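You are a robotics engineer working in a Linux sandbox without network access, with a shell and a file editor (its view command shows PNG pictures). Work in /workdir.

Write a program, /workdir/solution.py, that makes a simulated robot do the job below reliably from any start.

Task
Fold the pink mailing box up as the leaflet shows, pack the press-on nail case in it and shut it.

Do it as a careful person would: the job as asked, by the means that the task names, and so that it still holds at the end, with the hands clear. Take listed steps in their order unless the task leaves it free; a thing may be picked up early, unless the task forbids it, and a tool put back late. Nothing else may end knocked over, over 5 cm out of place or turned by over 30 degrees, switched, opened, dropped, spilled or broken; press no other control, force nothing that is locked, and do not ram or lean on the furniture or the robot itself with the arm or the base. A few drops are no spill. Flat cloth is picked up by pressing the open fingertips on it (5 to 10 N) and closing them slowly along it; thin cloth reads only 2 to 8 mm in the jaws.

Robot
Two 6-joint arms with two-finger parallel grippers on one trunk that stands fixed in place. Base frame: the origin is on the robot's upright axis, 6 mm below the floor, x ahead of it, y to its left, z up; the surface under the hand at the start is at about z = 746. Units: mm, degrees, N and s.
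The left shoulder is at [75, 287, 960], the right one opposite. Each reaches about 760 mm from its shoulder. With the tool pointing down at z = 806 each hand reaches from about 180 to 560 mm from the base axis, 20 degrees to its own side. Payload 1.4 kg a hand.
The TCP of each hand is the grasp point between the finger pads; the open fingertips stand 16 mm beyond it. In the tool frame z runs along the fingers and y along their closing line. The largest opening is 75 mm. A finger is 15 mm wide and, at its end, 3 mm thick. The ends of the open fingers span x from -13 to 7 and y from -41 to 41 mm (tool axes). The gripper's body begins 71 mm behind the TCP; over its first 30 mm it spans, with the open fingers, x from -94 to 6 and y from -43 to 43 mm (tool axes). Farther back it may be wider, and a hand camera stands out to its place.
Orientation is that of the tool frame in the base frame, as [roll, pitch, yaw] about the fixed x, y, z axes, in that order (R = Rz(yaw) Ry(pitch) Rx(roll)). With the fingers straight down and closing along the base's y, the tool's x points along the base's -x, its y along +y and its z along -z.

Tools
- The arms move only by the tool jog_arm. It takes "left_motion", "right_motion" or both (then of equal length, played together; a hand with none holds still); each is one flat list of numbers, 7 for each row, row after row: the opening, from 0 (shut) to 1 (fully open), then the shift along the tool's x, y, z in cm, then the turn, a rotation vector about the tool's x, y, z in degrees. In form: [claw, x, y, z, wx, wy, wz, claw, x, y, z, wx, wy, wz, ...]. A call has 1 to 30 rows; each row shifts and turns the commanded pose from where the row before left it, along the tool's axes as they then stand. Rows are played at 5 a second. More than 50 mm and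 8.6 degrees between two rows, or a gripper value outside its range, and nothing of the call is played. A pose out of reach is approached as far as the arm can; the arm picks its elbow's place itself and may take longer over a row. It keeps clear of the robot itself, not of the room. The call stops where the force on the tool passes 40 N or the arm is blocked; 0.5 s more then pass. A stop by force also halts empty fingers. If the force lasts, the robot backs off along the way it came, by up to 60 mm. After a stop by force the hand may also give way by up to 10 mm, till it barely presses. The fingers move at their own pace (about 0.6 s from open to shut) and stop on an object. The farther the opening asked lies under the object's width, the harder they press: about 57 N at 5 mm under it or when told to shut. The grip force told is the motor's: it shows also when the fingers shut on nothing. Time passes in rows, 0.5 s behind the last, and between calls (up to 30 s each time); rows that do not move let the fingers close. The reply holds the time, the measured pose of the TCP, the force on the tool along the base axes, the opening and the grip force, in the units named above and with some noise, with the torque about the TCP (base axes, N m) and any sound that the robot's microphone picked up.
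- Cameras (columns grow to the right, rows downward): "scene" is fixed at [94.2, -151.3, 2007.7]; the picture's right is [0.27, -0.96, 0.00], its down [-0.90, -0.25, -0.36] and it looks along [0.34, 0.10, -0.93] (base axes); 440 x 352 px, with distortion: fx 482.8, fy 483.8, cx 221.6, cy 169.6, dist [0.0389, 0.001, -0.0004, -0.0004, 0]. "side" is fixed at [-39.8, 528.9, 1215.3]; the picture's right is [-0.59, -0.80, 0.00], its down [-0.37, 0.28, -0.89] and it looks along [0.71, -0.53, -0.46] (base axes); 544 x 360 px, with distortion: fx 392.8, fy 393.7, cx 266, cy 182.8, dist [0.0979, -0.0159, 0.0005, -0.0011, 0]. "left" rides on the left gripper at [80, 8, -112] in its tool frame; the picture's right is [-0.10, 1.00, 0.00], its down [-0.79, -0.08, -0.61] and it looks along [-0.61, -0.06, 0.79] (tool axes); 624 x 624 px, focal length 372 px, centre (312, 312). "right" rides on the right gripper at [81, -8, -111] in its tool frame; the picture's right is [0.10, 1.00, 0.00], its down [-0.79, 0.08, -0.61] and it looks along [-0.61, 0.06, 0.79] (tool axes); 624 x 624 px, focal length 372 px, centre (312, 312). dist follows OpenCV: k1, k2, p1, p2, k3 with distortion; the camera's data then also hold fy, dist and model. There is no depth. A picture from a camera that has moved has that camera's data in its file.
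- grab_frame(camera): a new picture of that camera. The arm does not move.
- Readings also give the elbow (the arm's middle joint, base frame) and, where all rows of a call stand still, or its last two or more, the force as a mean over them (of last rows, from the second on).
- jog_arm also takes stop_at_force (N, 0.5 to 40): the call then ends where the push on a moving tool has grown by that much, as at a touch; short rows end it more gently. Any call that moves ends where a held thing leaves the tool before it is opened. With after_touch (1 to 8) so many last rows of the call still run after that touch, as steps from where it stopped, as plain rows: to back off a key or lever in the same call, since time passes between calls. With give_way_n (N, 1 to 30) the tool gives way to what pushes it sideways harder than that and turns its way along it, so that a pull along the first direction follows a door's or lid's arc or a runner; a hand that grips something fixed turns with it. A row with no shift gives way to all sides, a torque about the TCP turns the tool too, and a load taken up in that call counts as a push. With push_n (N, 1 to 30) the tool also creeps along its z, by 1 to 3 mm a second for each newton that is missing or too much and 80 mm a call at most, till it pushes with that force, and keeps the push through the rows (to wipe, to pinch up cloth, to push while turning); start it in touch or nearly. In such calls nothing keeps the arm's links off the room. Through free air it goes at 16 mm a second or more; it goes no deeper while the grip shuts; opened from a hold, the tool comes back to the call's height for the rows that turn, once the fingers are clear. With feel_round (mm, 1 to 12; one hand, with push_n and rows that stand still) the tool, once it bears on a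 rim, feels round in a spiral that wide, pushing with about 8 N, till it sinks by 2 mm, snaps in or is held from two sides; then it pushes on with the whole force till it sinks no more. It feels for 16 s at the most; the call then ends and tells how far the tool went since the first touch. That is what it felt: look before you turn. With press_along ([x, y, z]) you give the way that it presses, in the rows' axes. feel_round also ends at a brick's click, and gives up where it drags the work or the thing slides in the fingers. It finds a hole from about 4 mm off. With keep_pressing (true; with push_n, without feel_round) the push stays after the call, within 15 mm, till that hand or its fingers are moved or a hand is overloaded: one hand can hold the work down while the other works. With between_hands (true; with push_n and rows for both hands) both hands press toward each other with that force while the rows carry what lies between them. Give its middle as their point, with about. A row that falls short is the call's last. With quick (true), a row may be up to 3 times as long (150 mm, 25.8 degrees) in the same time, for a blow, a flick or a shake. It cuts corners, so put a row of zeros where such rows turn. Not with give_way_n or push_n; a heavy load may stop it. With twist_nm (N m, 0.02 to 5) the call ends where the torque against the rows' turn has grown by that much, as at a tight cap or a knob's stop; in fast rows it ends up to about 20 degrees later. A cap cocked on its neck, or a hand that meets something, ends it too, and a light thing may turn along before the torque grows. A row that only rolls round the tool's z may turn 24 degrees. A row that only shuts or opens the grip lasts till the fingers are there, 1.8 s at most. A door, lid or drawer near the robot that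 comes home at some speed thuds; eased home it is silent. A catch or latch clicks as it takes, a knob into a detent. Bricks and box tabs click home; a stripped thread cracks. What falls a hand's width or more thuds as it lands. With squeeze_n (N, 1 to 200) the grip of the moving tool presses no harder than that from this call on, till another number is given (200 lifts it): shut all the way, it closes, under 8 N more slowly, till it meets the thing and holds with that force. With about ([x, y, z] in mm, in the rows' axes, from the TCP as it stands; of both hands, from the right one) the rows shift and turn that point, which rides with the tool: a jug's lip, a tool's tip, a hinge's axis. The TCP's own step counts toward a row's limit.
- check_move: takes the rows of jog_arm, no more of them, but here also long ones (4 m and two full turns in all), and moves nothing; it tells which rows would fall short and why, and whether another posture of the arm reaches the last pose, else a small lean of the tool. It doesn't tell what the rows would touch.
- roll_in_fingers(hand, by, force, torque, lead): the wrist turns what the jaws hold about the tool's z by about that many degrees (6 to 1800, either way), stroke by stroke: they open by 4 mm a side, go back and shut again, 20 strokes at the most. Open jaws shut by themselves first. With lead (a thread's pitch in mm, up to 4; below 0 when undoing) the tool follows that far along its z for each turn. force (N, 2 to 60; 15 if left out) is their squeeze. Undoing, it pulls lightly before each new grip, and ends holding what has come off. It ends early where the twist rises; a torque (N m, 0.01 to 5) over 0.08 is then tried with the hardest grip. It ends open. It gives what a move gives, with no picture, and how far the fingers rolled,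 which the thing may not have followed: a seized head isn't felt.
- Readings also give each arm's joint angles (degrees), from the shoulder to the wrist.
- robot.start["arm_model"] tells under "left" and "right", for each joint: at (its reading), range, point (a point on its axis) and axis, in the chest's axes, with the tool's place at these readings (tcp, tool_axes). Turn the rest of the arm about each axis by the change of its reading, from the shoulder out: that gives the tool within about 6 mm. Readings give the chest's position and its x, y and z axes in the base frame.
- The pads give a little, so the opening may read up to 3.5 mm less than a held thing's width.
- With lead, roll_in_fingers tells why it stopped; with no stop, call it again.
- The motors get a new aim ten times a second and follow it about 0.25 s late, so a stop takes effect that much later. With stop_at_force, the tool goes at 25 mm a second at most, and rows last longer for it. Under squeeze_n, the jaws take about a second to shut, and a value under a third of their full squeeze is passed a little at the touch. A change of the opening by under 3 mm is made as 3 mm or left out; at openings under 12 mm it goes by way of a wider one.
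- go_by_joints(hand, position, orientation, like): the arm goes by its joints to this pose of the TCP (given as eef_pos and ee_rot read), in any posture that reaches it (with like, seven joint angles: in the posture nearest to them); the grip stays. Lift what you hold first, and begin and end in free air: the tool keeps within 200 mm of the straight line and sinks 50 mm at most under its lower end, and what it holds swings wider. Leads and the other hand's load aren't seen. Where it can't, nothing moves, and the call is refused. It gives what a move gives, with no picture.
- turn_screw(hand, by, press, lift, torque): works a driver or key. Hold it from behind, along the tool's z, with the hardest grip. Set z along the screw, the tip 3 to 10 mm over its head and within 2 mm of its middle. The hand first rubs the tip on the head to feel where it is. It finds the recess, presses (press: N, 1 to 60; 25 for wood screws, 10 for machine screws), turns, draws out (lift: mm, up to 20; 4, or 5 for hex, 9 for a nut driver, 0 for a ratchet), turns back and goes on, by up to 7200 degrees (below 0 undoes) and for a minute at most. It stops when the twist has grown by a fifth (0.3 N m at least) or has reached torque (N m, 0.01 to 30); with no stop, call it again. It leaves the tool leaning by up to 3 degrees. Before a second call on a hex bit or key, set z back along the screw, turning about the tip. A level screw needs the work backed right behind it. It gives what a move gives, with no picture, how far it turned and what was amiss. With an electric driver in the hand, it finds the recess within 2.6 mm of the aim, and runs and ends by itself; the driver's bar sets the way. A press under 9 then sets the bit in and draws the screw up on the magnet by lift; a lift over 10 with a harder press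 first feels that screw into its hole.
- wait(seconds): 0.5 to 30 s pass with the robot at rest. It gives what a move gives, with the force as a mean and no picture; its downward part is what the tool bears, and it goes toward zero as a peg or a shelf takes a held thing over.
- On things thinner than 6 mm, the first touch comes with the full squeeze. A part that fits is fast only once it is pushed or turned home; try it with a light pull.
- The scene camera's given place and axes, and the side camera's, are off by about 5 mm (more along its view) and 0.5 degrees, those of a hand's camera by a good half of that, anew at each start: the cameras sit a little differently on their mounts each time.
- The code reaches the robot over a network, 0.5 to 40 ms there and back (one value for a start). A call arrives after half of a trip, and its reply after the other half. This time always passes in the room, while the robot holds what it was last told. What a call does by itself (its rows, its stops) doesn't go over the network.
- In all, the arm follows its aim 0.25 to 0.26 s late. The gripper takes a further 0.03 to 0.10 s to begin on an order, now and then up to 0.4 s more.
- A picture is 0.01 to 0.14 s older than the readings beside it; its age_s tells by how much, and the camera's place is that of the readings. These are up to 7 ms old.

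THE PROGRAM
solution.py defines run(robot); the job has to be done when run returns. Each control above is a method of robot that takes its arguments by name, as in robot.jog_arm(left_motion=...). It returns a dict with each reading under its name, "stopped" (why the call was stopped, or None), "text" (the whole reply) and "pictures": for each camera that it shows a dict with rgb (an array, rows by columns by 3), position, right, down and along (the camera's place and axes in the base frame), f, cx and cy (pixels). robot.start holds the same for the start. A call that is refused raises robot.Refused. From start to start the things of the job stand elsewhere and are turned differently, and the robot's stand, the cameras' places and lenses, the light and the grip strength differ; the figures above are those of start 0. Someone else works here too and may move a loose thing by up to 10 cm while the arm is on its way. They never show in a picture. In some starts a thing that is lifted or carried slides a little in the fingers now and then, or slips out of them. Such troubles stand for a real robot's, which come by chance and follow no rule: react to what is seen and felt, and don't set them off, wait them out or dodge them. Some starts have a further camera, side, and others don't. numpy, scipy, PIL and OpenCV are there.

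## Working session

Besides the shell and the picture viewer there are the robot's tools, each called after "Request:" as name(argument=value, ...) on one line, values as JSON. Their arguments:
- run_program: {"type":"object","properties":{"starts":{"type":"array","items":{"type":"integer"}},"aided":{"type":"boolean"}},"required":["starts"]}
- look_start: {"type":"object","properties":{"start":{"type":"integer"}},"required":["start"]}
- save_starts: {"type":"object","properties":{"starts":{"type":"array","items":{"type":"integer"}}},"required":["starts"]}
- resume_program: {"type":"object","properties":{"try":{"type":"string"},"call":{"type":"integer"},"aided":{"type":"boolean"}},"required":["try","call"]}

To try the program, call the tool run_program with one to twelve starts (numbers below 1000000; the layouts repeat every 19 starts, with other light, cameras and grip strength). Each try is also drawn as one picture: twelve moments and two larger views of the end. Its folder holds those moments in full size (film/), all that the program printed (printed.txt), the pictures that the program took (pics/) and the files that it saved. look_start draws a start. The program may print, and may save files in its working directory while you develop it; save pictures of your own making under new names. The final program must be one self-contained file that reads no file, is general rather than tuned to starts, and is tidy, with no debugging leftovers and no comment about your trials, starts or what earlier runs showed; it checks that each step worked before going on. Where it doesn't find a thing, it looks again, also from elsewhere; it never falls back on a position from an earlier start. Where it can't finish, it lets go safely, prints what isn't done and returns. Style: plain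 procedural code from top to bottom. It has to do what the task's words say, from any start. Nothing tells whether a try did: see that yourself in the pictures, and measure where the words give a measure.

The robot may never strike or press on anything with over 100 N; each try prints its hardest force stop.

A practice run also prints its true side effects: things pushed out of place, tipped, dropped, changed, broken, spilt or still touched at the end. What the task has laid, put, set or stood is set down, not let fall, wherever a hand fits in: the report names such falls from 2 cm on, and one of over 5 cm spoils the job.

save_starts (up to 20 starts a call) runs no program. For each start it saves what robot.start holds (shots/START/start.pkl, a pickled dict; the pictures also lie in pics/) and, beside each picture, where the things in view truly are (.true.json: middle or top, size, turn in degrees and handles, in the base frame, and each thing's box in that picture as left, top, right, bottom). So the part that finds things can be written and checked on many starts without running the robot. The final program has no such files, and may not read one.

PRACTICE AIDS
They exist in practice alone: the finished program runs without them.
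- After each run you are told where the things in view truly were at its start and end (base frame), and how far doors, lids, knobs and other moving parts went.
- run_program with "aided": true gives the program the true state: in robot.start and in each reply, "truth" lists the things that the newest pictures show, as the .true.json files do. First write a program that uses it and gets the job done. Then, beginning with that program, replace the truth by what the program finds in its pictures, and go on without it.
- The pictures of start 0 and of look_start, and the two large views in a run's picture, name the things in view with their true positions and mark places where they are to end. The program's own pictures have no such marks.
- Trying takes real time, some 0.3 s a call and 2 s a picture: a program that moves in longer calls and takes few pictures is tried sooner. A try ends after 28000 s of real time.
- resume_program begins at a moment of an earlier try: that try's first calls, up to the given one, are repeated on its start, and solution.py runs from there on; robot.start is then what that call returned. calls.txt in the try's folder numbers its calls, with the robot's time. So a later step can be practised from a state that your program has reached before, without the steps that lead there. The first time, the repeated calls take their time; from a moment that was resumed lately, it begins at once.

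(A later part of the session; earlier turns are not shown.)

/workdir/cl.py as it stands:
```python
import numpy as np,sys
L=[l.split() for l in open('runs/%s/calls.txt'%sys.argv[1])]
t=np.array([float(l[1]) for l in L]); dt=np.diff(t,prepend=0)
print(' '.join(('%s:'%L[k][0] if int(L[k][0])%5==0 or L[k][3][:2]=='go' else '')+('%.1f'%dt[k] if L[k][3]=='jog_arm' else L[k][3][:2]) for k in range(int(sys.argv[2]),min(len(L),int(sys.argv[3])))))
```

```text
truly, at the end (base frame, mm): pink mailing box middle [435.0, -9.0, 742.0], turned 15.0 degrees; press-on nail case middle [429.0, -1.0, 755.0], turned 12.0 degrees; pink mailing box inside top [435.0, -7.0, 744.0], turned 15.0 degrees; pink mailing box left front ear middle [395.0, -88.0, 764.0], turned to 89.5 degrees (shut 90.0, open 0.0); pink mailing box wall top middle [452.0, -72.0, 785.0], turned to 91.2 degrees (shut 90.0, open 0.0); pink mailing box back wall middle [417.0, 59.0, 764.0], turned to 87.2 degrees (shut 90.0, open 0.0); pink mailing box front wall middle [453.0, -76.0, 764.0], turned to 89.3 degrees (shut 90.0, open 0.0); pink mailing box left back ear middle [358.0, 38.0, 764.0], turned to 89.3 degrees (shut 90.0, open 0.0); pink mailing box left side middle [351.0, -32.0, 764.0], turned to 89.5 degrees (shut 90.0, open 0.0); pink mailing box inner wall middle [451.0, -69.0, 764.0], turned to 87.9 degrees (shut 90.0, open 0.0); pink mailing box left lid wing middle [357.0, -25.0, 768.0], turned to 97.7 degrees (shut 90.0, open 0.0); pink mailing box lid flap middle [450.0, -64.0, 765.0], turned to 85.4 degrees (shut 90.0, open 0.0); pink mailing box right back ear middle [478.0, 71.0, 764.0], turned to 89.3 degrees (shut 90.0, open 0.0); leaflet middle [594.0, 493.0, 874.0], turned -55.0 degrees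; pink mailing box lid middle [433.0, -2.0, 784.0], turned to 94.2 degrees (shut 90.0, open 0.0); pink mailing box right front ear middle [510.0, -57.0, 764.0], turned to 89.5 degrees (shut 90.0, open 0.0)
truly, parts that move: pink mailing box lid turns from 90 (shut) to 0 (open) degrees: 0 at the start, -0.1 to 94.2 on the way, 94.2 at the end; pink mailing box back wall turns from 90 (shut) to 0 (open) degrees: -0 at the start, -0.6 to 90.8 on the way, 87.2 at the end; pink mailing box right lid wing turns from 90 (shut) to 0 (open) degrees: 0 at the start, 0 to 172 on the way, 94.7 at the end; pink mailing box left lid wing turns from 90 (shut) to 0 (open) degrees: 0 at the start, 0 to 172 on the way, 97.7 at the end; pink mailing box lid flap turns from 90 (shut) to 0 (open) degrees: 0 at the start, 0 to 117.3 on the way, 85.4 at the end; pink mailing box right back ear turns from 90 (shut) to 0 (open) degrees: 0 at the start, -6.9 to 172 on the way, 89.3 at the end; pink mailing box left back ear turns from 90 (shut) to 0 (open) degrees: 0 at the start, -9.6 to 172 on the way, 89.3 at the end; pink mailing box right side turns from 90 (shut) to 0 (open) degrees: 0 at the start, 0 to 137.3 on the way, 89.6 at the end

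start 127: the program ran to its end; ended at 1002 s after 492 calls; force stops 0; side effects: none; picture: runs/124_start127/film.png
truly, at the start (base frame, mm): pink mailing box middle [491.0, 120.0, 749.0], turned 30.0 degrees; press-on nail case middle [615.0, -239.0, 759.0], turned -152.0 degrees; pink mailing box inside top [490.0, 121.0, 751.0], turned 30.0 degrees; pink mailing box lid flap middle [363.0, 343.0, 749.0], turned to 0.0 degrees (shut 90.0, open 0.0); pink mailing box lid middle [403.0, 273.0, 749.0], turned to 0.0 degrees (shut 90.0, open 0.0); pink mailing box left lid wing middle [317.0, 227.0, 749.0], turned to 0.0 degrees (shut 90.0, open 0.0); pink mailing box right lid wing middle [487.0, 324.0, 749.0], turned to 0.0 degrees (shut 90.0, open 0.0); teal towel middle [491.0, 672.0, 776.0], its own corners [[401.0, 766.0, 749.0], [508.0, 670.0, 749.0], [623.0, 659.0, 749.0], [437.0, 711.0, 813.0]], 17% lying open; pink mailing box back wall middle [446.0, 199.0, 749.0], turned to -0.0 degrees (shut 90.0, open 0.0); pink mailing box left back ear middle [353.0, 144.0, 749.0], turned to 0.0 degrees (shut 90.0, open 0.0); pink mailing box right back ear middle [540.0, 252.0, 749.0], turned to 0.0 degrees (shut 90.0, open 0.0)
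truly, at the end (base frame, mm): pink mailing box middle [424.0, -8.0, 749.0], turned 14.0 degrees; press-on nail case middle [423.0, -6.0, 762.0], turned -166.0 degrees; pink mailing box inside top [423.0, -6.0, 751.0], turned 14.0 degrees; pink mailing box left front ear middle [382.0, -86.0, 771.0], turned to 89.5 degrees (shut 90.0, open 0.0); pink mailing box wall top middle [440.0, -72.0, 792.0], turned to 87.6 degrees (shut 90.0, open 0.0); pink mailing box back wall middle [407.0, 60.0, 771.0], turned to 87.2 degrees (shut 90.0, open 0.0); pink mailing box left back ear middle [347.0, 41.0, 771.0], turned to 89.4 degrees (shut 90.0, open 0.0); pink mailing box front wall middle [441.0, -75.0, 771.0], turned to 89.3 degrees (shut 90.0, open 0.0); pink mailing box inner wall middle [439.0, -68.0, 771.0], turned to 91.4 degrees (shut 90.0, open 0.0); pink mailing box lid flap middle [438.0, -64.0, 773.0], turned to 85.9 degrees (shut 90.0, open 0.0); pink mailing box left side middle [339.0, -29.0, 771.0], turned to 89.2 degrees (shut 90.0, open 0.0); pink mailing box left lid wing middle [345.0, -23.0, 775.0], turned to 97.4 degrees (shut 90.0, open 0.0); pink mailing box right back ear middle [468.0, 71.0, 771.0], turned to 89.3 degrees (shut 90.0, open 0.0); pink mailing box lid middle [422.0, -1.0, 791.0], turned to 93.6 degrees (shut 90.0, open 0.0); pink mailing box right front ear middle [498.0, -57.0, 771.0], turned to 89.5 degrees (shut 90.0, open 0.0); leaflet middle [683.0, 327.0, 880.0], turned -51.0 degrees
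truly, parts that move: pink mailing box lid flap turns from 90 (shut) to 0 (open) degrees: 0 at the start, 0 to 121.9 on the way, 85.9 at the end; pink mailing box lid turns from 90 (shut) to 0 (open) degrees: 0 at the start, 0 to 93.6 on the way, 93.6 at the end; pink mailing box left lid wing turns from 90 (shut) to 0 (open) degrees: 0 at the start, 0 to 172 on the way, 97.4 at the end; pink mailing box right lid wing turns from 90 (shut) to 0 (open) degrees: 0 at the start, 0 to 172 on the way, 96.2 at the end; pink mailing box back wall turns from 90 (shut) to 0 (open) degrees: -0 at the start, -0.6 to 90.7 on the way, 87.2 at the end; pink mailing box left back ear turns from 90 (shut) to 0 (open) degrees: 0 at the start, -15.5 to 172 on the way, 89.4 at the end; pink mailing box right back ear turns from 90 (shut) to 0 (open) degrees: 0 at the start, -8 to 172 on the way, 89.3 at the end; pink mailing box left side turns from 90 (shut) to 0 (open) degrees: 0 at the start, 0 to 141.7 on the way, 89.2 at the end

start 128: the program ran to its end; ended at 1070 s after 512 calls; force stops 0; side effects: none; picture: runs/124_start128/film.png
truly, at the start (base frame, mm): pink mailing box middle [461.0, 160.0, 749.0], turned 53.0 degrees; press-on nail case middle [627.0, -75.0, 759.0], turned -6.0 degrees; pink mailing box inside top [460.0, 161.0, 751.0], turned 53.0 degrees; pink mailing box lid middle [321.0, 267.0, 749.0], turned to 0.0 degrees (shut 90.0, open 0.0); pink mailing box left lid wing middle [259.0, 190.0, 749.0], turned to 0.0 degrees (shut 90.0, open 0.0); pink mailing box back wall middle [389.0, 215.0, 749.0], turned to -0.0 degrees (shut 90.0, open 0.0); pink mailing box lid flap middle [256.0, 316.0, 749.0], turned to 0.0 degrees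 (shut 90.0, open 0.0); pink mailing box left back ear middle [324.0, 129.0, 749.0], turned to 0.0 degrees (shut 90.0, open 0.0); pink mailing box right lid wing middle [378.0, 346.0, 749.0], turned to 0.0 degrees (shut 90.0, open 0.0); pink mailing box right back ear middle [455.0, 300.0, 749.0], turned to 0.0 degrees (shut 90.0, open 0.0); pink mailing box left side middle [396.0, 74.0, 749.0], turned to 0.0 degrees (shut 90.0, open 0.0); pink mailing box right side middle [527.0, 246.0, 749.0], turned to 0.0 degrees (shut 90.0, open 0.0); leaflet middle [526.0, 471.0, 881.0], turned -41.0 degrees; pink mailing box front wall middle [533.0, 105.0, 749.0], turned to -0.0 degrees (shut 90.0, open 0.0); pink mailing box left front ear middle [470.0, 18.0, 749.0], turned to -0.0 degrees (shut 90.0, open 0.0); pink mailing box wall top middle [553.0, 90.0, 749.0], turned to -0.0 degrees (shut 90.0, open 0.0)
truly, at the end (base frame, mm): pink mailing box middle [434.0, 1.0, 749.0], turned 15.0 degrees; press-on nail case middle [431.0, 3.0, 762.0], turned 16.0 degrees; pink mailing box inside top [433.0, 3.0, 751.0], turned 15.0 degrees; leaflet middle [526.0, 471.0, 881.0], turned -41.0 degrees; pink mailing box left front ear middle [393.0, -77.0, 771.0], turned to 89.5 degrees (shut 90.0, open 0.0); pink mailing box left back ear middle [357.0, 49.0, 771.0], turned to 89.4 degrees (shut 90.0, open 0.0); pink mailing box wall top middle [450.0, -62.0, 793.0], turned to 89.7 degrees (shut 90.0, open 0.0); pink mailing box back wall middle [416.0, 69.0, 771.0], turned to 87.2 degrees (shut 90.0, open 0.0); pink mailing box front wall middle [451.0, -66.0, 771.0], turned to 89.3 degrees (shut 90.0, open 0.0); pink mailing box inner wall middle [449.0, -59.0, 771.0], turned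 to 89.3 degrees (shut 90.0, open 0.0); pink mailing box left side middle [350.0, -21.0, 771.0], turned to 89.4 degrees (shut 90.0, open 0.0); pink mailing box right back ear middle [477.0, 81.0, 771.0], turned to 89.6 degrees (shut 90.0, open 0.0); pink mailing box lid flap middle [448.0, -54.0, 772.0], turned to 85.1 degrees (shut 90.0, open 0.0); pink mailing box left lid wing middle [355.0, -14.0, 775.0], turned to 98.0 degrees (shut 90.0, open 0.0); pink mailing box lid middle [432.0, 8.0, 791.0], turned to 94.4 degrees (shut 90.0, open 0.0); pink mailing box right lid wing middle [512.0, 27.0, 774.0], turned to 89.0 degrees (shut 90.0, open 0.0)
truly, parts that move: pink mailing box lid turns from 90 (shut) to 0 (open) degrees: 0 at the start, -0.1 to 94.4 on the way, 94.4 at the end; pink mailing box left lid wing turns from 90 (shut) to 0 (open) degrees: 0 at the start, 0 to 172 on the way, 98 at the end; pink mailing box back wall turns from 90 (shut) to 0 (open) degrees: -0 at the start, -0.6 to 90.7 on the way, 87.2 at the end; pink mailing box lid flap turns from 90 (shut) to 0 (open) degrees: 0 at the start, 0 to 122 on the way, 85.1 at the end; pink mailing box left back ear turns from 90 (shut) to 0 (open) degrees: 0 at the start, -15.4 to 172 on the way, 89.4 at the end; pink mailing box right lid wing turns from 90 (shut) to 0 (open) degrees: 0 at the start, 0 to 172 on the way, 89 at the end; pink mailing box right back ear turns from 90 (shut) to 0 (open) degrees: 0 at the start, -8.2 to 172 on the way, 89.6 at the end; pink mailing box left side turns from 90 (shut) to 0 (open) degrees: 0 at the start, 0 to 141.7 on the way, 89.4 at the end
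Trouble with making room: the case is not where it was

start 129: the program ran to its end; ended at 1043 s after 489 calls; force stops 0; side effects: none; picture: runs/124_start129/film.png
truly, at the start (base frame, mm): pink mailing box middle [448.0, 145.0, 751.0], turned 174.0 degrees; press-on nail case middle [606.0, -134.0, 760.0], turned 26.0 degrees; pink mailing box inside top [448.0, 144.0, 752.0], turned 174.0 degrees; pink mailing box right side middle [341.0, 156.0, 751.0], turned to 0.0 degrees (shut 90.0, open 0.0); pink mailing box right front ear middle [350.0, 248.0, 751.0], turned to -0.0 degrees (shut 90.0, open 0.0); pink mailing box front wall middle [457.0, 236.0, 751.0], turned to -0.0 degrees (shut 90.0, open 0.0); pink mailing box right back ear middle [332.0, 66.0, 751.0], turned to 0.0 degrees (shut 90.0, open 0.0); pink mailing box wall top middle [460.0, 260.0, 751.0], turned to -0.0 degrees (shut 90.0, open 0.0); pink mailing box inner wall middle [462.0, 285.0, 751.0], turned to 0.0 degrees (shut 90.0, open 0.0); pink mailing box back wall middle [439.0, 55.0, 751.0], turned to -0.0 degrees (shut 90.0, open 0.0); pink mailing box right lid wing middle [333.0, -23.0, 751.0], turned to 0.0 degrees (shut 90.0, open 0.0); pink mailing box left side middle [556.0, 135.0, 751.0], turned to 0.0 degrees (shut 90.0, open 0.0); pink mailing box left front ear middle [565.0, 227.0, 751.0], turned to -0.0 degrees (shut 90.0, open 0.0); pink mailing box lid middle [431.0, -30.0, 751.0], turned to 0.0 degrees (shut 90.0, open 0.0); pink mailing box left back ear middle [547.0, 45.0, 751.0], turned to 0.0 degrees (shut 90.0, open 0.0); pink mailing box left lid wing middle [528.0, -42.0, 751.0], turned to 0.0 degrees (shut 90.0, open 0.0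)
truly, at the end (base frame, mm): pink mailing box middle [422.0, -7.0, 751.0], turned 16.0 degrees; press-on nail case middle [414.0, -6.0, 763.0], turned 16.0 degrees; pink mailing box inside top [421.0, -6.0, 752.0], turned 16.0 degrees; pink mailing box left front ear middle [383.0, -87.0, 772.0], turned to 89.5 degrees (shut 90.0, open 0.0); pink mailing box wall top middle [440.0, -71.0, 794.0], turned to 88.2 degrees (shut 90.0, open 0.0); pink mailing box back wall middle [402.0, 60.0, 772.0], turned to 87.2 degrees (shut 90.0, open 0.0); pink mailing box left back ear middle [343.0, 38.0, 772.0], turned to 89.3 degrees (shut 90.0, open 0.0); pink mailing box front wall middle [441.0, -74.0, 772.0], turned to 89.3 degrees (shut 90.0, open 0.0); pink mailing box inner wall middle [439.0, -67.0, 773.0], turned to 90.8 degrees (shut 90.0, open 0.0); pink mailing box left side middle [339.0, -32.0, 772.0], turned to 89.5 degrees (shut 90.0, open 0.0); pink mailing box lid flap middle [438.0, -63.0, 773.0], turned to 85.0 degrees (shut 90.0, open 0.0); pink mailing box right back ear middle [463.0, 73.0, 772.0], turned to 89.3 degrees (shut 90.0, open 0.0); pink mailing box left lid wing middle [344.0, -25.0, 776.0], turned to 97.1 degrees (shut 90.0, open 0.0); pink mailing box lid middle [420.0, -1.0, 792.0], turned to 94.6 degrees (shut 90.0, open 0.0); leaflet middle [639.0, 425.0, 882.0], turned -44.0 degrees; pink mailing box right front ear middle [497.0, -54.0, 772.0], turned to 89.5 degrees (shut 90.0, open 0.0)
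truly, parts that move: pink mailing box right side turns from 90 (shut) to 0 (open) degrees: 0 at the start, 0 to 138.5 on the way, 89.5 at the end; pink mailing box right front ear turns from 90 (shut) to 0 (open) degrees: -0 at the start, -9 to 172 on the way, 89.5 at the end; pink mailing box front wall turns from 90 (shut) to 0 (open) degrees: -0 at the start, -0.1 to 91.3 on the way, 89.3 at the end; pink mailing box right back ear turns from 90 (shut) to 0 (open) degrees: 0 at the start, -9 to 172 on the way, 89.3 at the end; pink mailing box wall top turns from 90 (shut) to 0 (open) degrees: -0 at the start, -0.4 to 91.9 on the way, 88.2 at the end; pink mailing box inner wall turns from 90 (shut) to 0 (open) degrees: 0 at the start, -0.1 to 125.1 on the way, 90.8 at the end; pink mailing box back wall turns from 90 (shut) to 0 (open) degrees: -0 at the start, -0.6 to 90.8 on the way, 87.2 at the end; pink mailing box right lid wing turns from 90 (shut) to 0 (open) degrees: 0 at the start, 0 to 172 on the way, 91 at the end

start 130: the program ran to its end; ended at 1138 s after 549 calls; force stops 0; side effects: none; picture: runs/124_start130/film.png
truly, at the start (base frame, mm): pink mailing box middle [347.0, 76.0, 744.0], turned 40.0 degrees; press-on nail case middle [381.0, -203.0, 754.0], turned 118.0 degrees; pink mailing box inside top [346.0, 77.0, 746.0], turned 40.0 degrees; pink mailing box back wall middle [288.0, 145.0, 744.0], turned to -0.0 degrees (shut 90.0, open 0.0); pink mailing box right back ear middle [371.0, 214.0, 744.0], turned to 0.0 degrees (shut 90.0, open 0.0); pink mailing box right side middle [429.0, 146.0, 744.0], turned to 0.0 degrees (shut 90.0, open 0.0); pink mailing box left back ear middle [206.0, 74.0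, 744.0], turned to 0.0 degrees (shut 90.0, open 0.0); pink mailing box left side middle [265.0, 6.0, 744.0], turned to 0.0 degrees (shut 90.0, open 0.0); pink mailing box lid middle [233.0, 210.0, 744.0], turned to 0.0 degrees (shut 90.0, open 0.0); pink mailing box front wall middle [406.0, 7.0, 744.0], turned to -0.0 degrees (shut 90.0, open 0.0); pink mailing box right lid wing middle [306.0, 276.0, 744.0], turned to 0.0 degrees (shut 90.0, open 0.0); pink mailing box left lid wing middle [156.0, 148.0, 744.0], turned to 0.0 degrees (shut 90.0, open 0.0); pink mailing box wall top middle [422.0, -12.0, 744.0], turned to -0.0 degrees (shut 90.0, open 0.0); pink mailing box right front ear middle [489.0, 75.0, 744.0], turned to -0.0 degrees (shut 90.0, open 0.0); pink mailing box left front ear middle [325.0, -65.0, 744.0], turned to -0.0 degrees (shut 90.0, open 0.0); pink mailing box inner wall middle [438.0, -31.0, 744.0], turned to 0.0 degrees (shut 90.0, open 0.0)
truly, at the end (base frame, mm): pink mailing box middle [426.0, -5.0, 744.0], turned 14.0 degrees; press-on nail case middle [420.0, 0.0, 757.0], turned -167.0 degrees; pink mailing box inside top [425.0, -4.0, 746.0], turned 14.0 degrees; pink mailing box left front ear middle [384.0, -84.0, 766.0], turned to 89.5 degrees (shut 90.0, open 0.0); pink mailing box wall top middle [442.0, -70.0, 787.0], turned to 86.2 degrees (shut 90.0, open 0.0); pink mailing box front wall middle [442.0, -73.0, 766.0], turned to 89.3 degrees (shut 90.0, open 0.0); pink mailing box back wall middle [409.0, 63.0, 766.0], turned to 87.2 degrees (shut 90.0, open 0.0); pink mailing box left back ear middle [349.0, 43.0, 766.0], turned to 89.4 degrees (shut 90.0, open 0.0); pink mailing box inner wall middle [441.0, -66.0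, 766.0], turned to 92.8 degrees (shut 90.0, open 0.0); pink mailing box lid flap middle [440.0, -61.0, 767.0], turned to 85.5 degrees (shut 90.0, open 0.0); pink mailing box left side middle [341.0, -27.0, 766.0], turned to 89.3 degrees (shut 90.0, open 0.0); pink mailing box left lid wing middle [347.0, -20.0, 770.0], turned to 97.3 degrees (shut 90.0, open 0.0); pink mailing box right back ear middle [470.0, 74.0, 766.0], turned to 89.3 degrees (shut 90.0, open 0.0); pink mailing box lid middle [424.0, 1.0, 786.0], turned to 94.1 degrees (shut 90.0, open 0.0); pink mailing box right front ear middle [499.0, -55.0, 766.0], turned to 89.5 degrees (shut 90.0, open 0.0); leaflet middle [668.0, 216.0, 875.0], turned -60.0 degrees
truly, parts that move: pink mailing box back wall turns from 90 (shut) to 0 (open) degrees: -0 at the start, -0.6 to 90.7 on the way, 87.2 at the end; pink mailing box right back ear turns from 90 (shut) to 0 (open) degrees: 0 at the start, -8.3 to 172 on the way, 89.3 at the end; pink mailing box right side turns from 90 (shut) to 0 (open) degrees: 0 at the start, 0 to 140 on the way, 89.3 at the end; pink mailing box left back ear turns from 90 (shut) to 0 (open) degrees: 0 at the start, -9 to 172 on the way, 89.4 at the end; pink mailing box left side turns from 90 (shut) to 0 (open) degrees: 0 at the start, 0 to 138.2 on the way, 89.3 at the end; pink mailing box lid turns from 90 (shut) to 0 (open) degrees: 0 at the start, -0.1 to 94.1 on the way, 94.1 at the end; pink mailing box front wall turns from 90 (shut) to 0 (open) degrees: -0 at the start, -0.1 to 91 on the way, 89.3 at the end; pink mailing box right lid wing turns from 90 (shut) to 0 (open) degrees: 0 at the start, 0 to 172 on the way, 97.7 at the end
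Trouble with shutting the lid: the flap has slipped from the fingers

start 131: the program ran to its end; ended at 1110 s after 535 calls; force stops 0; side effects: none; picture: runs/124_start131/film.png
truly, at the start (base frame, mm): pink mailing box middle [476.0, 105.0, 739.0], turned 59.0 degrees; press-on nail case middle [604.0, -135.0, 749.0], turned 54.0 degrees; pink mailing box inside top [474.0, 106.0, 741.0], turned 59.0 degrees; pink mailing box back wall middle [398.0, 152.0, 739.0], turned to -0.0 degrees (shut 90.0, open 0.0); pink mailing box lid middle [325.0, 196.0, 739.0], turned to 0.0 degrees (shut 90.0, open 0.0); pink mailing box left lid wing middle [272.0, 113.0, 739.0], turned to 0.0 degrees (shut 90.0, open 0.0); pink mailing box left back ear middle [343.0, 59.0, 739.0], turned to 0.0 degrees (shut 90.0, open 0.0); pink mailing box right lid wing middle [373.0, 281.0, 739.0], turned to 0.0 degrees (shut 90.0, open 0.0); pink mailing box right back ear middle [454.0, 244.0, 739.0], turned to 0.0 degrees (shut 90.0, open 0.0); pink mailing box lid flap middle [255.0, 238.0, 739.0], turned to 0.0 degrees (shut 90.0, open 0.0); pink mailing box left side middle [420.0, 12.0, 739.0], turned to 0.0 degrees (shut 90.0, open 0.0); pink mailing box right side middle [531.0, 198.0, 739.0], turned to 0.0 degrees (shut 90.0, open 0.0); pink mailing box front wall middle [553.0, 58.0, 739.0], turned to -0.0 degrees (shut 90.0, open 0.0); pink mailing box left front ear middle [499.0, -35.0, 739.0], turned to -0.0 degrees (shut 90.0, open 0.0); pink mailing box wall top middle [575.0, 45.0, 739.0], turned to -0.0 degrees (shut 90.0, open 0.0); pink mailing box right front ear middle [611.0, 149.0, 739.0], turned to -0.0 degrees (shut 90.0,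 open 0.0)
truly, at the end (base frame, mm): pink mailing box middle [428.0, -11.0, 739.0], turned 14.0 degrees; press-on nail case middle [426.0, -10.0, 752.0], turned 14.0 degrees; pink mailing box inside top [428.0, -9.0, 741.0], turned 14.0 degrees; pink mailing box left front ear middle [386.0, -89.0, 761.0], turned to 89.5 degrees (shut 90.0, open 0.0); pink mailing box wall top middle [444.0, -75.0, 782.0], turned to 90.5 degrees (shut 90.0, open 0.0); pink mailing box front wall middle [445.0, -78.0, 761.0], turned to 89.3 degrees (shut 90.0, open 0.0); pink mailing box inner wall middle [443.0, -71.0, 761.0], turned to 88.5 degrees (shut 90.0, open 0.0); pink mailing box back wall middle [411.0, 57.0, 761.0], turned to 87.2 degrees (shut 90.0, open 0.0); pink mailing box lid flap middle [442.0, -67.0, 762.0], turned to 85.4 degrees (shut 90.0, open 0.0); pink mailing box left back ear middle [352.0, 38.0, 761.0], turned to 89.3 degrees (shut 90.0, open 0.0); pink mailing box left side middle [344.0, -32.0, 761.0], turned to 89.4 degrees (shut 90.0, open 0.0); leaflet middle [620.0, 360.0, 870.0], turned -41.0 degrees; pink mailing box left lid wing middle [349.0, -26.0, 765.0], turned to 97.0 degrees (shut 90.0, open 0.0); pink mailing box right back ear middle [473.0, 68.0, 761.0], turned to 89.3 degrees (shut 90.0, open 0.0); pink mailing box lid middle [427.0, -4.0, 781.0], turned to 94.1 degrees (shut 90.0, open 0.0); pink mailing box right front ear middle [502.0, -60.0, 761.0], turned to 89.5 degrees (shut 90.0, open 0.0)
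truly, parts that move: pink mailing box back wall turns from 90 (shut) to 0 (open) degrees: -0 at the start, -0.7 to 90.7 on the way, 87.2 at the end; pink mailing box lid turns from 90 (shut) to 0 (open) degrees: 0 at the start, -0.1 to 94.1 on the way, 94.1 at the end; pink mailing box left lid wing turns from 90 (shut) to 0 (open) degrees: 0 at the start, 0 to 172 on the way, 97 at the end; pink mailing box left back ear turns from 90 (shut) to 0 (open) degrees: 0 at the start, -12 to 172 on the way, 89.3 at the end; pink mailing box right lid wing turns from 90 (shut) to 0 (open) degrees: 0 at the start, 0 to 172 on the way, 96.6 at the end; pink mailing box right back ear turns from 90 (shut) to 0 (open) degrees: 0 at the start, -26.8 to 172 on the way, 89.3 at the end; pink mailing box lid flap turns from 90 (shut) to 0 (open) degrees: 0 at the start, 0 to 122.2 on the way, 85.4 at the end; pink mailing box left side turns from 90 (shut) to 0 (open) degrees: 0 at the start, 0 to 140.1 on the way, 89.4 at the end

start 132: the program ran to its end; ended at 1072 s after 523 calls; force stops 0; side effects: none; picture: runs/124_start132/film.png
truly, at the start (base frame, mm): pink mailing box middle [474.0, 229.0, 734.0], turned 64.0 degrees; press-on nail case middle [647.0, -19.0, 743.0], turned -146.0 degrees; pink mailing box inside top [473.0, 230.0, 735.0], turned 64.0 degrees; pink mailing box lid middle [315.0, 306.0, 734.0], turned to 0.0 degrees (shut 90.0, open 0.0); pink mailing box back wall middle [392.0, 269.0, 734.0], turned to -0.0 degrees (shut 90.0, open 0.0); pink mailing box left lid wing middle [270.0, 219.0, 734.0], turned to 0.0 degrees (shut 90.0, open 0.0); pink mailing box left back ear middle [346.0, 171.0, 734.0], turned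 to 0.0 degrees (shut 90.0, open 0.0); pink mailing box lid flap middle [242.0, 341.0, 734.0], turned to 0.0 degrees (shut 90.0, open 0.0); pink mailing box right lid wing middle [356.0, 395.0, 734.0], turned to 0.0 degrees (shut 90.0, open 0.0); pink mailing box right back ear middle [440.0, 366.0, 734.0], turned to 0.0 degrees (shut 90.0, open 0.0); pink mailing box left side middle [427.0, 132.0, 734.0], turned to 0.0 degrees (shut 90.0, open 0.0); pink mailing box right side middle [521.0, 327.0, 734.0], turned to 0.0 degrees (shut 90.0, open 0.0); pink mailing box front wall middle [556.0, 190.0, 734.0], turned to -0.0 degrees (shut 90.0, open 0.0); pink mailing box left front ear middle [511.0, 92.0, 734.0], turned to -0.0 degrees (shut 90.0, open 0.0); pink mailing box wall top middle [578.0, 179.0, 734.0], turned to -0.0 degrees (shut 90.0, open 0.0); pink mailing box right front ear middle [605.0, 286.0, 734.0], turned to -0.0 degrees (shut 90.0, open 0.0)
truly, at the end (base frame, mm): pink mailing box middle [427.0, -14.0, 734.0], turned 12.0 degrees; press-on nail case middle [421.0, -9.0, 746.0], turned -168.0 degrees; pink mailing box inside top [427.0, -12.0, 735.0], turned 12.0 degrees; pink mailing box left front ear middle [382.0, -90.0, 755.0], turned to 89.5 degrees (shut 90.0, open 0.0); pink mailing box wall top middle [441.0, -78.0, 777.0], turned to 89.8 degrees (shut 90.0, open 0.0); pink mailing box front wall middle [441.0, -81.0, 755.0], turned to 89.3 degrees (shut 90.0, open 0.0); pink mailing box inner wall middle [440.0, -74.0, 755.0], turned to 89.2 degrees (shut 90.0, open 0.0); pink mailing box lid flap middle [439.0, -70.0, 759.0], turned to 86.2 degrees (shut 90.0, open 0.0); pink mailing box left back ear middle [352.0, 38.0, 755.0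], turned to 89.3 degrees (shut 90.0, open 0.0); pink mailing box back wall middle [412.0, 55.0, 755.0], turned to 87.1 degrees (shut 90.0, open 0.0); pink mailing box left side middle [342.0, -31.0, 755.0], turned to 89.3 degrees (shut 90.0, open 0.0); pink mailing box left lid wing middle [348.0, -26.0, 760.0], turned to 96.4 degrees (shut 90.0, open 0.0); pink mailing box right back ear middle [474.0, 64.0, 755.0], turned to 89.3 degrees (shut 90.0, open 0.0); pink mailing box lid middle [425.0, -7.0, 776.0], turned to 93.2 degrees (shut 90.0, open 0.0); pink mailing box right front ear middle [499.0, -66.0, 755.0], turned to 89.5 degrees (shut 90.0, open 0.0); leaflet middle [655.0, 460.0, 865.0], turned -60.0 degrees
truly, parts that move: pink mailing box lid turns from 90 (shut) to 0 (open) degrees: 0 at the start, 0 to 93.2 on the way, 93.2 at the end; pink mailing box back wall turns from 90 (shut) to 0 (open) degrees: -0 at the start, -0.6 to 90.7 on the way, 87.1 at the end; pink mailing box left lid wing turns from 90 (shut) to 0 (open) degrees: 0 at the start, 0 to 172 on the way, 96.4 at the end; pink mailing box left back ear turns from 90 (shut) to 0 (open) degrees: 0 at the start, -16.8 to 172 on the way, 89.3 at the end; pink mailing box lid flap turns from 90 (shut) to 0 (open) degrees: 0 at the start, 0 to 124.7 on the way, 86.2 at the end; pink mailing box right lid wing turns from 90 (shut) to 0 (open) degrees: 0 at the start, 0 to 172 on the way, 97.9 at the end; pink mailing box right back ear turns from 90 (shut) to 0 (open) degrees: 0 at the start, -10.5 to 172 on the way, 89.3 at the end; pink mailing box left side turns from 90 (shut) to 0 (open) degrees: 0 at the start, 0 to 142.2 on the way, 89.3 at the end

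start 135: the program ran to its end; ended at 1045 s after 505 calls; force stops 1, the hardest at 40 N; side effects: none; picture: runs/124_start135/film.png
truly, at the start (base frame, mm): pink mailing box middle [470.0, 251.0, 740.0], turned 53.0 degrees; press-on nail case middle [680.0, -36.0, 750.0], turned -99.0 degrees; pink mailing box inside top [469.0, 252.0, 742.0], turned 53.0 degrees; pink mailing box left back ear middle [333.0, 219.0, 740.0], turned to 0.0 degrees (shut 90.0, open 0.0); pink mailing box left lid wing middle [268.0, 280.0, 740.0], turned to 0.0 degrees (shut 90.0, open 0.0); pink mailing box back wall middle [397.0, 305.0, 740.0], turned to -0.0 degrees (shut 90.0, open 0.0); pink mailing box lid middle [329.0, 357.0, 740.0], turned to 0.0 degrees (shut 90.0, open 0.0); pink mailing box left side middle [405.0, 164.0, 740.0], turned to 0.0 degrees (shut 90.0, open 0.0); pink mailing box lid flap middle [264.0, 405.0, 740.0], turned to 0.0 degrees (shut 90.0, open 0.0); pink mailing box right lid wing middle [385.0, 437.0, 740.0], turned to 0.0 degrees (shut 90.0, open 0.0); pink mailing box right back ear middle [462.0, 391.0, 740.0], turned to 0.0 degrees (shut 90.0, open 0.0); pink mailing box left front ear middle [479.0, 109.0, 740.0], turned to -0.0 degrees (shut 90.0, open 0.0); pink mailing box front wall middle [543.0, 196.0, 740.0], turned to -0.0 degrees (shut 90.0, open 0.0); pink mailing box right side middle [535.0, 337.0, 740.0], turned to 0.0 degrees (shut 90.0, open 0.0); pink mailing box wall top middle [562.0, 182.0, 740.0], turned to -0.0 degrees (shut 90.0, open 0.0); pink mailing box inner wall middle [582.0, 167.0, 740.0], turned to 0.0 degrees (shut 90.0, open 0.0)
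truly, at the end (base frame, mm): pink mailing box middle [429.0, 36.0, 740.0], turned 13.0 degrees; press-on nail case middle [426.0, 39.0, 753.0], turned -167.0 degrees; pink mailing box inside top [428.0, 37.0, 742.0], turned 13.0 degrees; pink mailing box left back ear middle [353.0, 85.0, 762.0], turned to 89.3 degrees (shut 90.0, open 0.0); pink mailing box back wall middle [412.0, 104.0, 762.0], turned to 87.2 degrees (shut 90.0, open 0.0); pink mailing box right back ear middle [474.0, 114.0, 762.0], turned to 89.4 degrees (shut 90.0, open 0.0); pink mailing box left front ear middle [386.0, -42.0, 762.0], turned to 89.5 degrees (shut 90.0, open 0.0); pink mailing box lid middle [427.0, 42.0, 782.0], turned to 94.3 degrees (shut 90.0, open 0.0); pink mailing box left lid wing middle [350.0, 22.0, 766.0], turned to 97.8 degrees (shut 90.0, open 0.0); pink mailing box wall top middle [444.0, -29.0, 784.0], turned to 89.5 degrees (shut 90.0, open 0.0); pink mailing box left side middle [344.0, 15.0, 762.0], turned to 89.6 degrees (shut 90.0, open 0.0); pink mailing box front wall middle [445.0, -32.0, 762.0], turned to 89.3 degrees (shut 90.0, open 0.0); pink mailing box inner wall middle [443.0, -25.0, 762.0], turned to 89.5 degrees (shut 90.0, open 0.0); pink mailing box lid flap middle [442.0, -21.0, 763.0], turned to 85.2 degrees (shut 90.0, open 0.0); pink mailing box right lid wing middle [506.0, 59.0, 766.0], turned to 94.2 degrees (shut 90.0, open 0.0); pink mailing box right side middle [513.0, 56.0, 762.0], turned to 89.6 degrees (shut 90.0, open 0.0)
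truly, parts that move: pink mailing box left back ear turns from 90 (shut) to 0 (open) degrees: 0 at the start, -11.7 to 172 on the way, 89.3 at the end; pink mailing box left lid wing turns from 90 (shut) to 0 (open) degrees: 0 at the start, 0 to 172 on the way, 97.8 at the end; pink mailing box back wall turns from 90 (shut) to 0 (open) degrees: -0 at the start, -1.6 to 90.8 on the way, 87.2 at the end; pink mailing box lid turns from 90 (shut) to 0 (open) degrees: 0 at the start, -0.5 to 94.3 on the way, 94.3 at the end; pink mailing box left side turns from 90 (shut) to 0 (open) degrees: 0 at the start, 0 to 139.6 on the way, 89.6 at the end; pink mailing box lid flap turns from 90 (shut) to 0 (open) degrees: 0 at the start, 0 to 120.6 on the way, 85.2 at the end; pink mailing box right lid wing turns from 90 (shut) to 0 (open) degrees: 0 at the start, 0 to 172 on the way, 94.2 at the end; pink mailing box right back ear turns from 90 (shut) to 0 (open) degrees: 0 at the start, -6.9 to 172 on the way, 89.4 at the end
Trouble with the left hand's survey: left hand, stopped in row 3 (left hand): the force on the tool passed its limit at 40 N (the readings are from after the stop); the commanded pose is now the measured one

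start 137: the program ran to its end; ended at 634 s after 292 calls; force stops 1, the hardest at 41 N; side effects: nail box on the floor; picture: runs/124_start137/film.png
truly, at the start (base frame, mm): pink mailing box middle [437.0, 188.0, 737.0], turned 89.0 degrees; press-on nail case middle [662.0, 37.0, 746.0], turned -99.0 degrees; pink mailing box inside top [435.0, 188.0, 738.0], turned 89.0 degrees; pink mailing box right back ear middle [348.0, 297.0, 737.0], turned to 0.0 degrees (shut 90.0, open 0.0); pink mailing box right lid wing middle [259.0, 289.0, 737.0], turned to 0.0 degrees (shut 90.0, open 0.0); pink mailing box back wall middle [346.0, 190.0, 737.0], turned to -0.0 degrees (shut 90.0, open 0.0); pink mailing box lid middle [260.0, 191.0, 737.0], turned to -0.0 degrees (shut 90.0, open 0.0); pink mailing box left lid wing middle [256.0, 93.0, 737.0], turned to 0.0 degrees (shut 90.0, open 0.0); pink mailing box left back ear middle [345.0, 82.0, 737.0], turned to 0.0 degrees (shut 90.0, open 0.0); pink mailing box right side middle [438.0, 296.0, 737.0], turned to 0.0 degrees (shut 90.0, open 0.0); pink mailing box lid flap middle [179.0, 192.0, 737.0], turned to 0.0 degrees (shut 90.0, open 0.0); pink mailing box left side middle [435.0, 80.0, 737.0], turned to 0.0 degrees (shut 90.0, open 0.0); pink mailing box right front ear middle [531.0, 295.0, 737.0], turned to -0.0 degrees (shut 90.0, open 0.0); pink mailing box front wall middle [528.0, 187.0, 737.0], turned to -0.0 degrees (shut 90.0, open 0.0); pink mailing box wall top middle [552.0, 186.0, 737.0], turned to -0.0 degrees (shut 90.0, open 0.0); pink mailing box inner wall middle [577.0, 186.0, 737.0], turned to 0.0 degrees (shut 90.0, open 0.0)
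truly, at the end (base frame, mm): pink mailing box middle [508.0, -139.0, 32.0], turned -50.0 degrees; press-on nail case middle [662.0, 37.0, 746.0], turned -99.0 degrees; pink mailing box inside top [509.0, -138.0, 34.0], turned -50.0 degrees; leaflet middle [608.0, 502.0, 868.0], turned -45.0 degrees
truly, parts that move: pink mailing box right back ear turns from 90 (shut) to 0 (open) degrees: 0 at the start, -20.8 to 172 on the way, 93.7 at the end; pink mailing box right lid wing turns from 90 (shut) to 0 (open) degrees: 0 at the start, 0 to 0.1 on the way, 0.1 at the end; pink mailing box back wall turns from 90 (shut) to 0 (open) degrees: -0 at the start, -0.8 to 0.1 on the way, 0.1 at the end; pink mailing box lid turns from 90 (shut) to 0 (open) degrees: -0 at the start, -0.1 to 0.2 on the way, 0 at the end; pink mailing box left lid wing turns from 90 (shut) to 0 (open) degrees: 0 at the start, 0 to 0.2 on the way, 0.2 at the end; pink mailing box left back ear turns from 90 (shut) to 0 (open) degrees: 0 at the start, -11 to 172 on the way, 92.6 at the end; pink mailing box right side turns from 90 (shut) to 0 (open) degrees: 0 at the start, 0 to 143.3 on the way, 77.3 at the end; pink mailing box lid flap turns from 90 (shut) to 0 (open) degrees: 0 at the start, 0 to 0 on the way, 0 at the end
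Trouble with the inner wall's crease: right hand, stopped in row 8 (right hand): the force on the tool passed its limit at 41 N (the readings are from after the stop); the commanded pose is now the measured one
Trouble with the inner wall's crease: the box is nowhere to be seen
Trouble with the inner wall's crease: the box is nowhere to be seen
Trouble with the inner wall's crease: the box is nowhere to be seen
Trouble with the inner wall's crease: the box is nowhere to be seen
Trouble with the inner wall's crease: the box is nowhere to be seen
Not done: the inner wall's crease, the front wall, the left wing, the right wing, the lid's flap, raising the lid, packing the case, shutting the lid

start 140: the program ran to its end; ended at 1035 s after 481 calls; force stops 0; side effects: none; picture: runs/124_start140/film.png
truly, at the start (base frame, mm): pink mailing box middle [517.0, 9.0, 734.0], turned 48.0 degrees; press-on nail case middle [643.0, -288.0, 744.0], turned -94.0 degrees; pink mailing box inside top [515.0, 11.0, 736.0], turned 48.0 degrees; pink mailing box left lid wing middle [318.0, 56.0, 734.0], turned to 0.0 degrees (shut 90.0, open 0.0); pink mailing box lid flap middle [325.0, 182.0, 734.0], turned to 0.0 degrees (shut 90.0, open 0.0); pink mailing box lid middle [386.0, 127.0, 734.0], turned to 0.0 degrees (shut 90.0, open 0.0); pink mailing box left back ear middle [377.0, -10.0, 734.0], turned to 0.0 degrees (shut 90.0, open 0.0); pink mailing box back wall middle [449.0, 70.0, 734.0], turned to -0.0 degrees (shut 90.0, open 0.0); pink mailing box right lid wing middle [449.0, 202.0, 734.0], turned to 0.0 degrees (shut 90.0, open 0.0); pink mailing box right back ear middle [522.0, 150.0, 734.0], turned to 0.0 degrees (shut 90.0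, open 0.0); pink mailing box left side middle [444.0, -71.0, 734.0], turned to 0.0 degrees (shut 90.0, open 0.0); pink mailing box right side middle [589.0, 90.0, 734.0], turned to 0.0 degrees (shut 90.0, open 0.0); pink mailing box front wall middle [584.0, -51.0, 734.0], turned to -0.0 degrees (shut 90.0, open 0.0); pink mailing box left front ear middle [513.0, -133.0, 734.0], turned to -0.0 degrees (shut 90.0, open 0.0); pink mailing box wall top middle [602.0, -68.0, 734.0], turned to -0.0 degrees (shut 90.0, open 0.0); pink mailing box right front ear middle [658.0, 28.0, 734.0], turned to -0.0 degrees (shut 90.0, open 0.0)
truly, at the end (base frame, mm): pink mailing box middle [429.0, -8.0, 734.0], turned 16.0 degrees; press-on nail case middle [423.0, -6.0, 747.0], turned 16.0 degrees; pink mailing box inside top [429.0, -7.0, 736.0], turned 16.0 degrees; pink mailing box left front ear middle [390.0, -88.0, 756.0], turned to 89.5 degrees (shut 90.0, open 0.0); pink mailing box wall top middle [447.0, -72.0, 778.0], turned to 88.8 degrees (shut 90.0, open 0.0); pink mailing box back wall middle [410.0, 59.0, 756.0], turned to 87.2 degrees (shut 90.0, open 0.0); pink mailing box left back ear middle [351.0, 38.0, 756.0], turned to 89.3 degrees (shut 90.0, open 0.0); pink mailing box front wall middle [448.0, -75.0, 756.0], turned to 89.3 degrees (shut 90.0, open 0.0); pink mailing box left side middle [346.0, -32.0, 756.0], turned to 89.9 degrees (shut 90.0, open 0.0); pink mailing box inner wall middle [446.0, -68.0, 756.0], turned to 90.2 degrees (shut 90.0, open 0.0); pink mailing box lid flap middle [445.0, -64.0, 757.0], turned to 85.3 degrees (shut 90.0, open 0.0); pink mailing box left lid wing middle [351.0, -26.0, 760.0], turned to 97.7 degrees (shut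 90.0, open 0.0); pink mailing box right back ear middle [471.0, 72.0, 756.0], turned to 89.5 degrees (shut 90.0, open 0.0); pink mailing box lid middle [427.0, -1.0, 776.0], turned to 94.2 degrees (shut 90.0, open 0.0); pink mailing box right front ear middle [505.0, -55.0, 756.0], turned to 89.5 degrees (shut 90.0, open 0.0); pink mailing box right lid wing middle [507.0, 19.0, 760.0], turned to 87.4 degrees (shut 90.0, open 0.0)
truly, parts that move: pink mailing box left lid wing turns from 90 (shut) to 0 (open) degrees: 0 at the start, 0 to 172 on the way, 97.7 at the end; pink mailing box lid flap turns from 90 (shut) to 0 (open) degrees: 0 at the start, 0 to 122.7 on the way, 85.3 at the end; pink mailing box lid turns from 90 (shut) to 0 (open) degrees: 0 at the start, 0 to 94.2 on the way, 94.2 at the end; pink mailing box left back ear turns from 90 (shut) to 0 (open) degrees: 0 at the start, -25.3 to 172 on the way, 89.3 at the end; pink mailing box back wall turns from 90 (shut) to 0 (open) degrees: -0 at the start, -0.6 to 90.7 on the way, 87.2 at the end; pink mailing box right lid wing turns from 90 (shut) to 0 (open) degrees: 0 at the start, 0 to 172 on the way, 87.4 at the end; pink mailing box right back ear turns from 90 (shut) to 0 (open) degrees: 0 at the start, -27.8 to 172 on the way, 89.5 at the end; pink mailing box left side turns from 90 (shut) to 0 (open) degrees: 0 at the start, 0 to 147.1 on the way, 89.9 at the end
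```

```bash
cd /workdir; ls runs/124_start137/pics | grep png | awk '$1>="195"' | head -30 | tr '\n' ' '; echo; python3 cl.py 124_start137 170 230; ls runs/124_start137/film; sed -n 1,108p src/f_fold.py
```

```text
198_left.png 203_right.png 206_right.png 208_right.png 213_right.png 217_right.png 234_scene.png 236_right.png 238_right.png 240_right.png 242_right.png 246_left.png 248_left.png 250_left.png 252_left.png 254_scene.png 256_right.png 258_right.png 260_right.png 262_right.png 265_left.png 268_left.png 270_left.png 272_left.png 274_scene.png 276_right.png 278_right.png 280_right.png 282_right.png 285_left.png 
3.2 gr 6.0 gr 175:8.0 0.8 3.1 gr 5.8 180:5.6 4.1 gr 4.7 0.7 185:0.8 0.7 0.7 0.8 0.7 190:0.7 1.3 2.4 2.4 194:go 195:go 1.7 3.6 gr 4.5 200:gr 4.0 gr 4.5 gr 205:4.5 gr 4.4 2.0 gr 210:3.7 gr 5.1 gr 4.5 215:gr 4.2 gr 4.0 gr 220:3.8 gr 4.6 gr 4.2 225:gr 4.1 2.0 gr 3.8 230:gr
00_0s.png
01_31s.png
02_75s.png
03_103s.png
04_129s.png
05_166s.png
06_232s.png
07_288s.png
08_367s.png
09_458s.png
10_585s.png
11_634s.png


# ---------------------------------------------------------------- folding

# Panels that are raised from the table: a point on the crease, heading of the free edge, width
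FLAPS = {'sideL': ((-86.5, 0), 180, 43), 'sideR': ((86.5, 0), 0, 43), 'inner': ((0, -119), -90, 41),
         'wingL': ((-82, 190), 180, 34), 'wingR': ((82, 190), 0, 34), 'flap': ((0, 240), 90, 35)}
FANS = (0, 10, -10, 20, -20, 30, -30)
PIN = vec(0, 0, -22)  # the force that holds the card on the table


def springback(angle):
    """Where a crease comes to rest after it was bent this far."""
    return max(0, .6 * angle - 9)


def fold_ways(name):
    p, out, _ = FLAPS[name]
    return [(hand, (fan, flip), abs(fan) / 6, [(vec(*p, CARD), lean(out, a, fan, flip)) for a in (-4, 20, 42)])
            for hand in HANDS for fan in FANS for flip in (1, -1)]


def fold(name, goal, most):
    """Bend a flap over to `most`, and then farther if need be, until it stands at `goal` by itself.

    One fingertip pins the card inside the crease; the other takes the flap's edge and rocks up with it.
    """
    hand, (fan, flip) = lone_way(fold_ways(name))
    p, out, span = FLAPS[name]
    crease, outward = vec(*p, CARD), vec(cos(out), sin(out), 0)
    upright = lean(out, 0, fan, flip)

    def tool(a):
        return lean(out, a, fan, flip)

    def toe(opening):
        return vec(-6 * np.sign(upright[2, 0]) * bool(fan), -np.sign(upright[:, 1] @ outward) * opening / 2, 16)

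    def pin(inside, opening):
        nonlocal drift
        for _ in range(2):
            spot = crease - (inside + drift) * outward
            path(hand, spot + 50 * UP, upright, opening, point=toe(opening), mm=15, wait=2)
            land(hand, spot, PIN, toe(opening))
            miss = (at(hand, toe(opening)) - crease) @ outward + inside
            drift = np.clip(drift + .8 * miss, -10, 10)
            if abs(miss) < 3:
                break
        return at(hand, toe(width(hand)))

    def rock(a, expected, opening, squeeze=None, wait=0):
        p = vec(*pinned[:2], at(hand, toe(width(hand)))[2])
        go(hand, p, tool(a), opening, PIN, toe(expected), deg=3, wait=wait, squeeze=squeeze)
        S.dev.add('%.0f/%.0f' % (S.dev.angles()[name], width(hand)))  #dev
        return width(hand)

    def release(R, opening):
        p = at(hand, toe(width(hand)))
        path(hand, p, R, None, -4 * UP, toe(width(hand)), rows=3)
        path(hand, p, None, opening, -3 * UP, toe(opening), rows=3, wait=2)
        play(hand)

    def outer_load():
        lever = read_pose(hand)[1] @ toe(width(hand)) / 1000
        torque = S.reply[hand + '_torque'] - np.cross(lever, S.reply[hand + '_wrist_force'])
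        return torque @ box()[1] @ np.cross(outward, UP) * 1000 / width(hand)

    hover(hand, crease + 55 * UP, upright, 75)
    margin, drift = 1, 0
    for _ in range(8):
        angle = S.angle[name]
        S.dev.flush('  %s %s fan%d est %.0f true %.0f' % (name, hand[0], fan, angle, S.dev.angles()[name]))  #dev
        if angle >= goal:
            break
        S.guesses = [{name: guess} for guess in np.linspace(angle, springback(105 if angle < 35 else most), 3)]
        if angle < 35:  # pinch the flap from crease to edge and rock it up
            gap, a = span * cos(angle) + 1, 0
            pinned = pin(margin, gap + 8 + max(margin, 0))
            S.dev.add(str((at(hand, toe(width(hand))) - crease) @ np.c_[outward, UP]))  #dev
            while angle < 8 and a > -8 and outer_load() < 4:
                a -= 1 if a else 2
                rock(a, width(hand), None)
            S.dev.add('L%.0f' % outer_load())  #dev
            gripped = rock(a, rock(a, gap, 0, 7, 3), 0, 14, 3)
            if angle < 8:
                margin = np.clip(gap - gripped - (pinned - crease) @ outward, -2, 6)
            if rock(15, gripped - 1, 0) > gap - 11:
                rock(42, width(hand) - 2, 0)
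            release(None, span + 13)
        else:  # pin farther in and close the fingers, which lays the flap over
            inside = min(span + 10 if most > 165 else 36, 69 - span * cos(angle))
            pinned = pin(inside, 75)
            gap = inside + span * cos(angle)
            for a in [a for a in (-1, 8, 16, 24, 35) if a < most - 95]:
                gap = rock(a, gap - 4, inside * cos(a) - 3, 8, 3 if a < 0 else 1)
            radius = min(span - 6, inside * sin(35) + 2)
            for bend in np.arange(most, 127, -14)[::-1]:
                reach = vec(inside + radius * cos(bend) + 1.5 * sin(bend), radius * sin(bend) - 1.5 * cos(bend) - 1.5)
                rock(min(35, atan2(reach[1], reach[0])), norm(reach), norm(reach) - 2, 11, 2)
            release(tool(30), 75)
            most = min(178, most + 8)
        path(hand, at(hand) + 35 * UP)
        go(hand, crease + 55 * UP, upright, 75)
        loosen(5, 2)
        need(look(hand), 'the box is not where it was')
    return S.angle[name] >= goal
```

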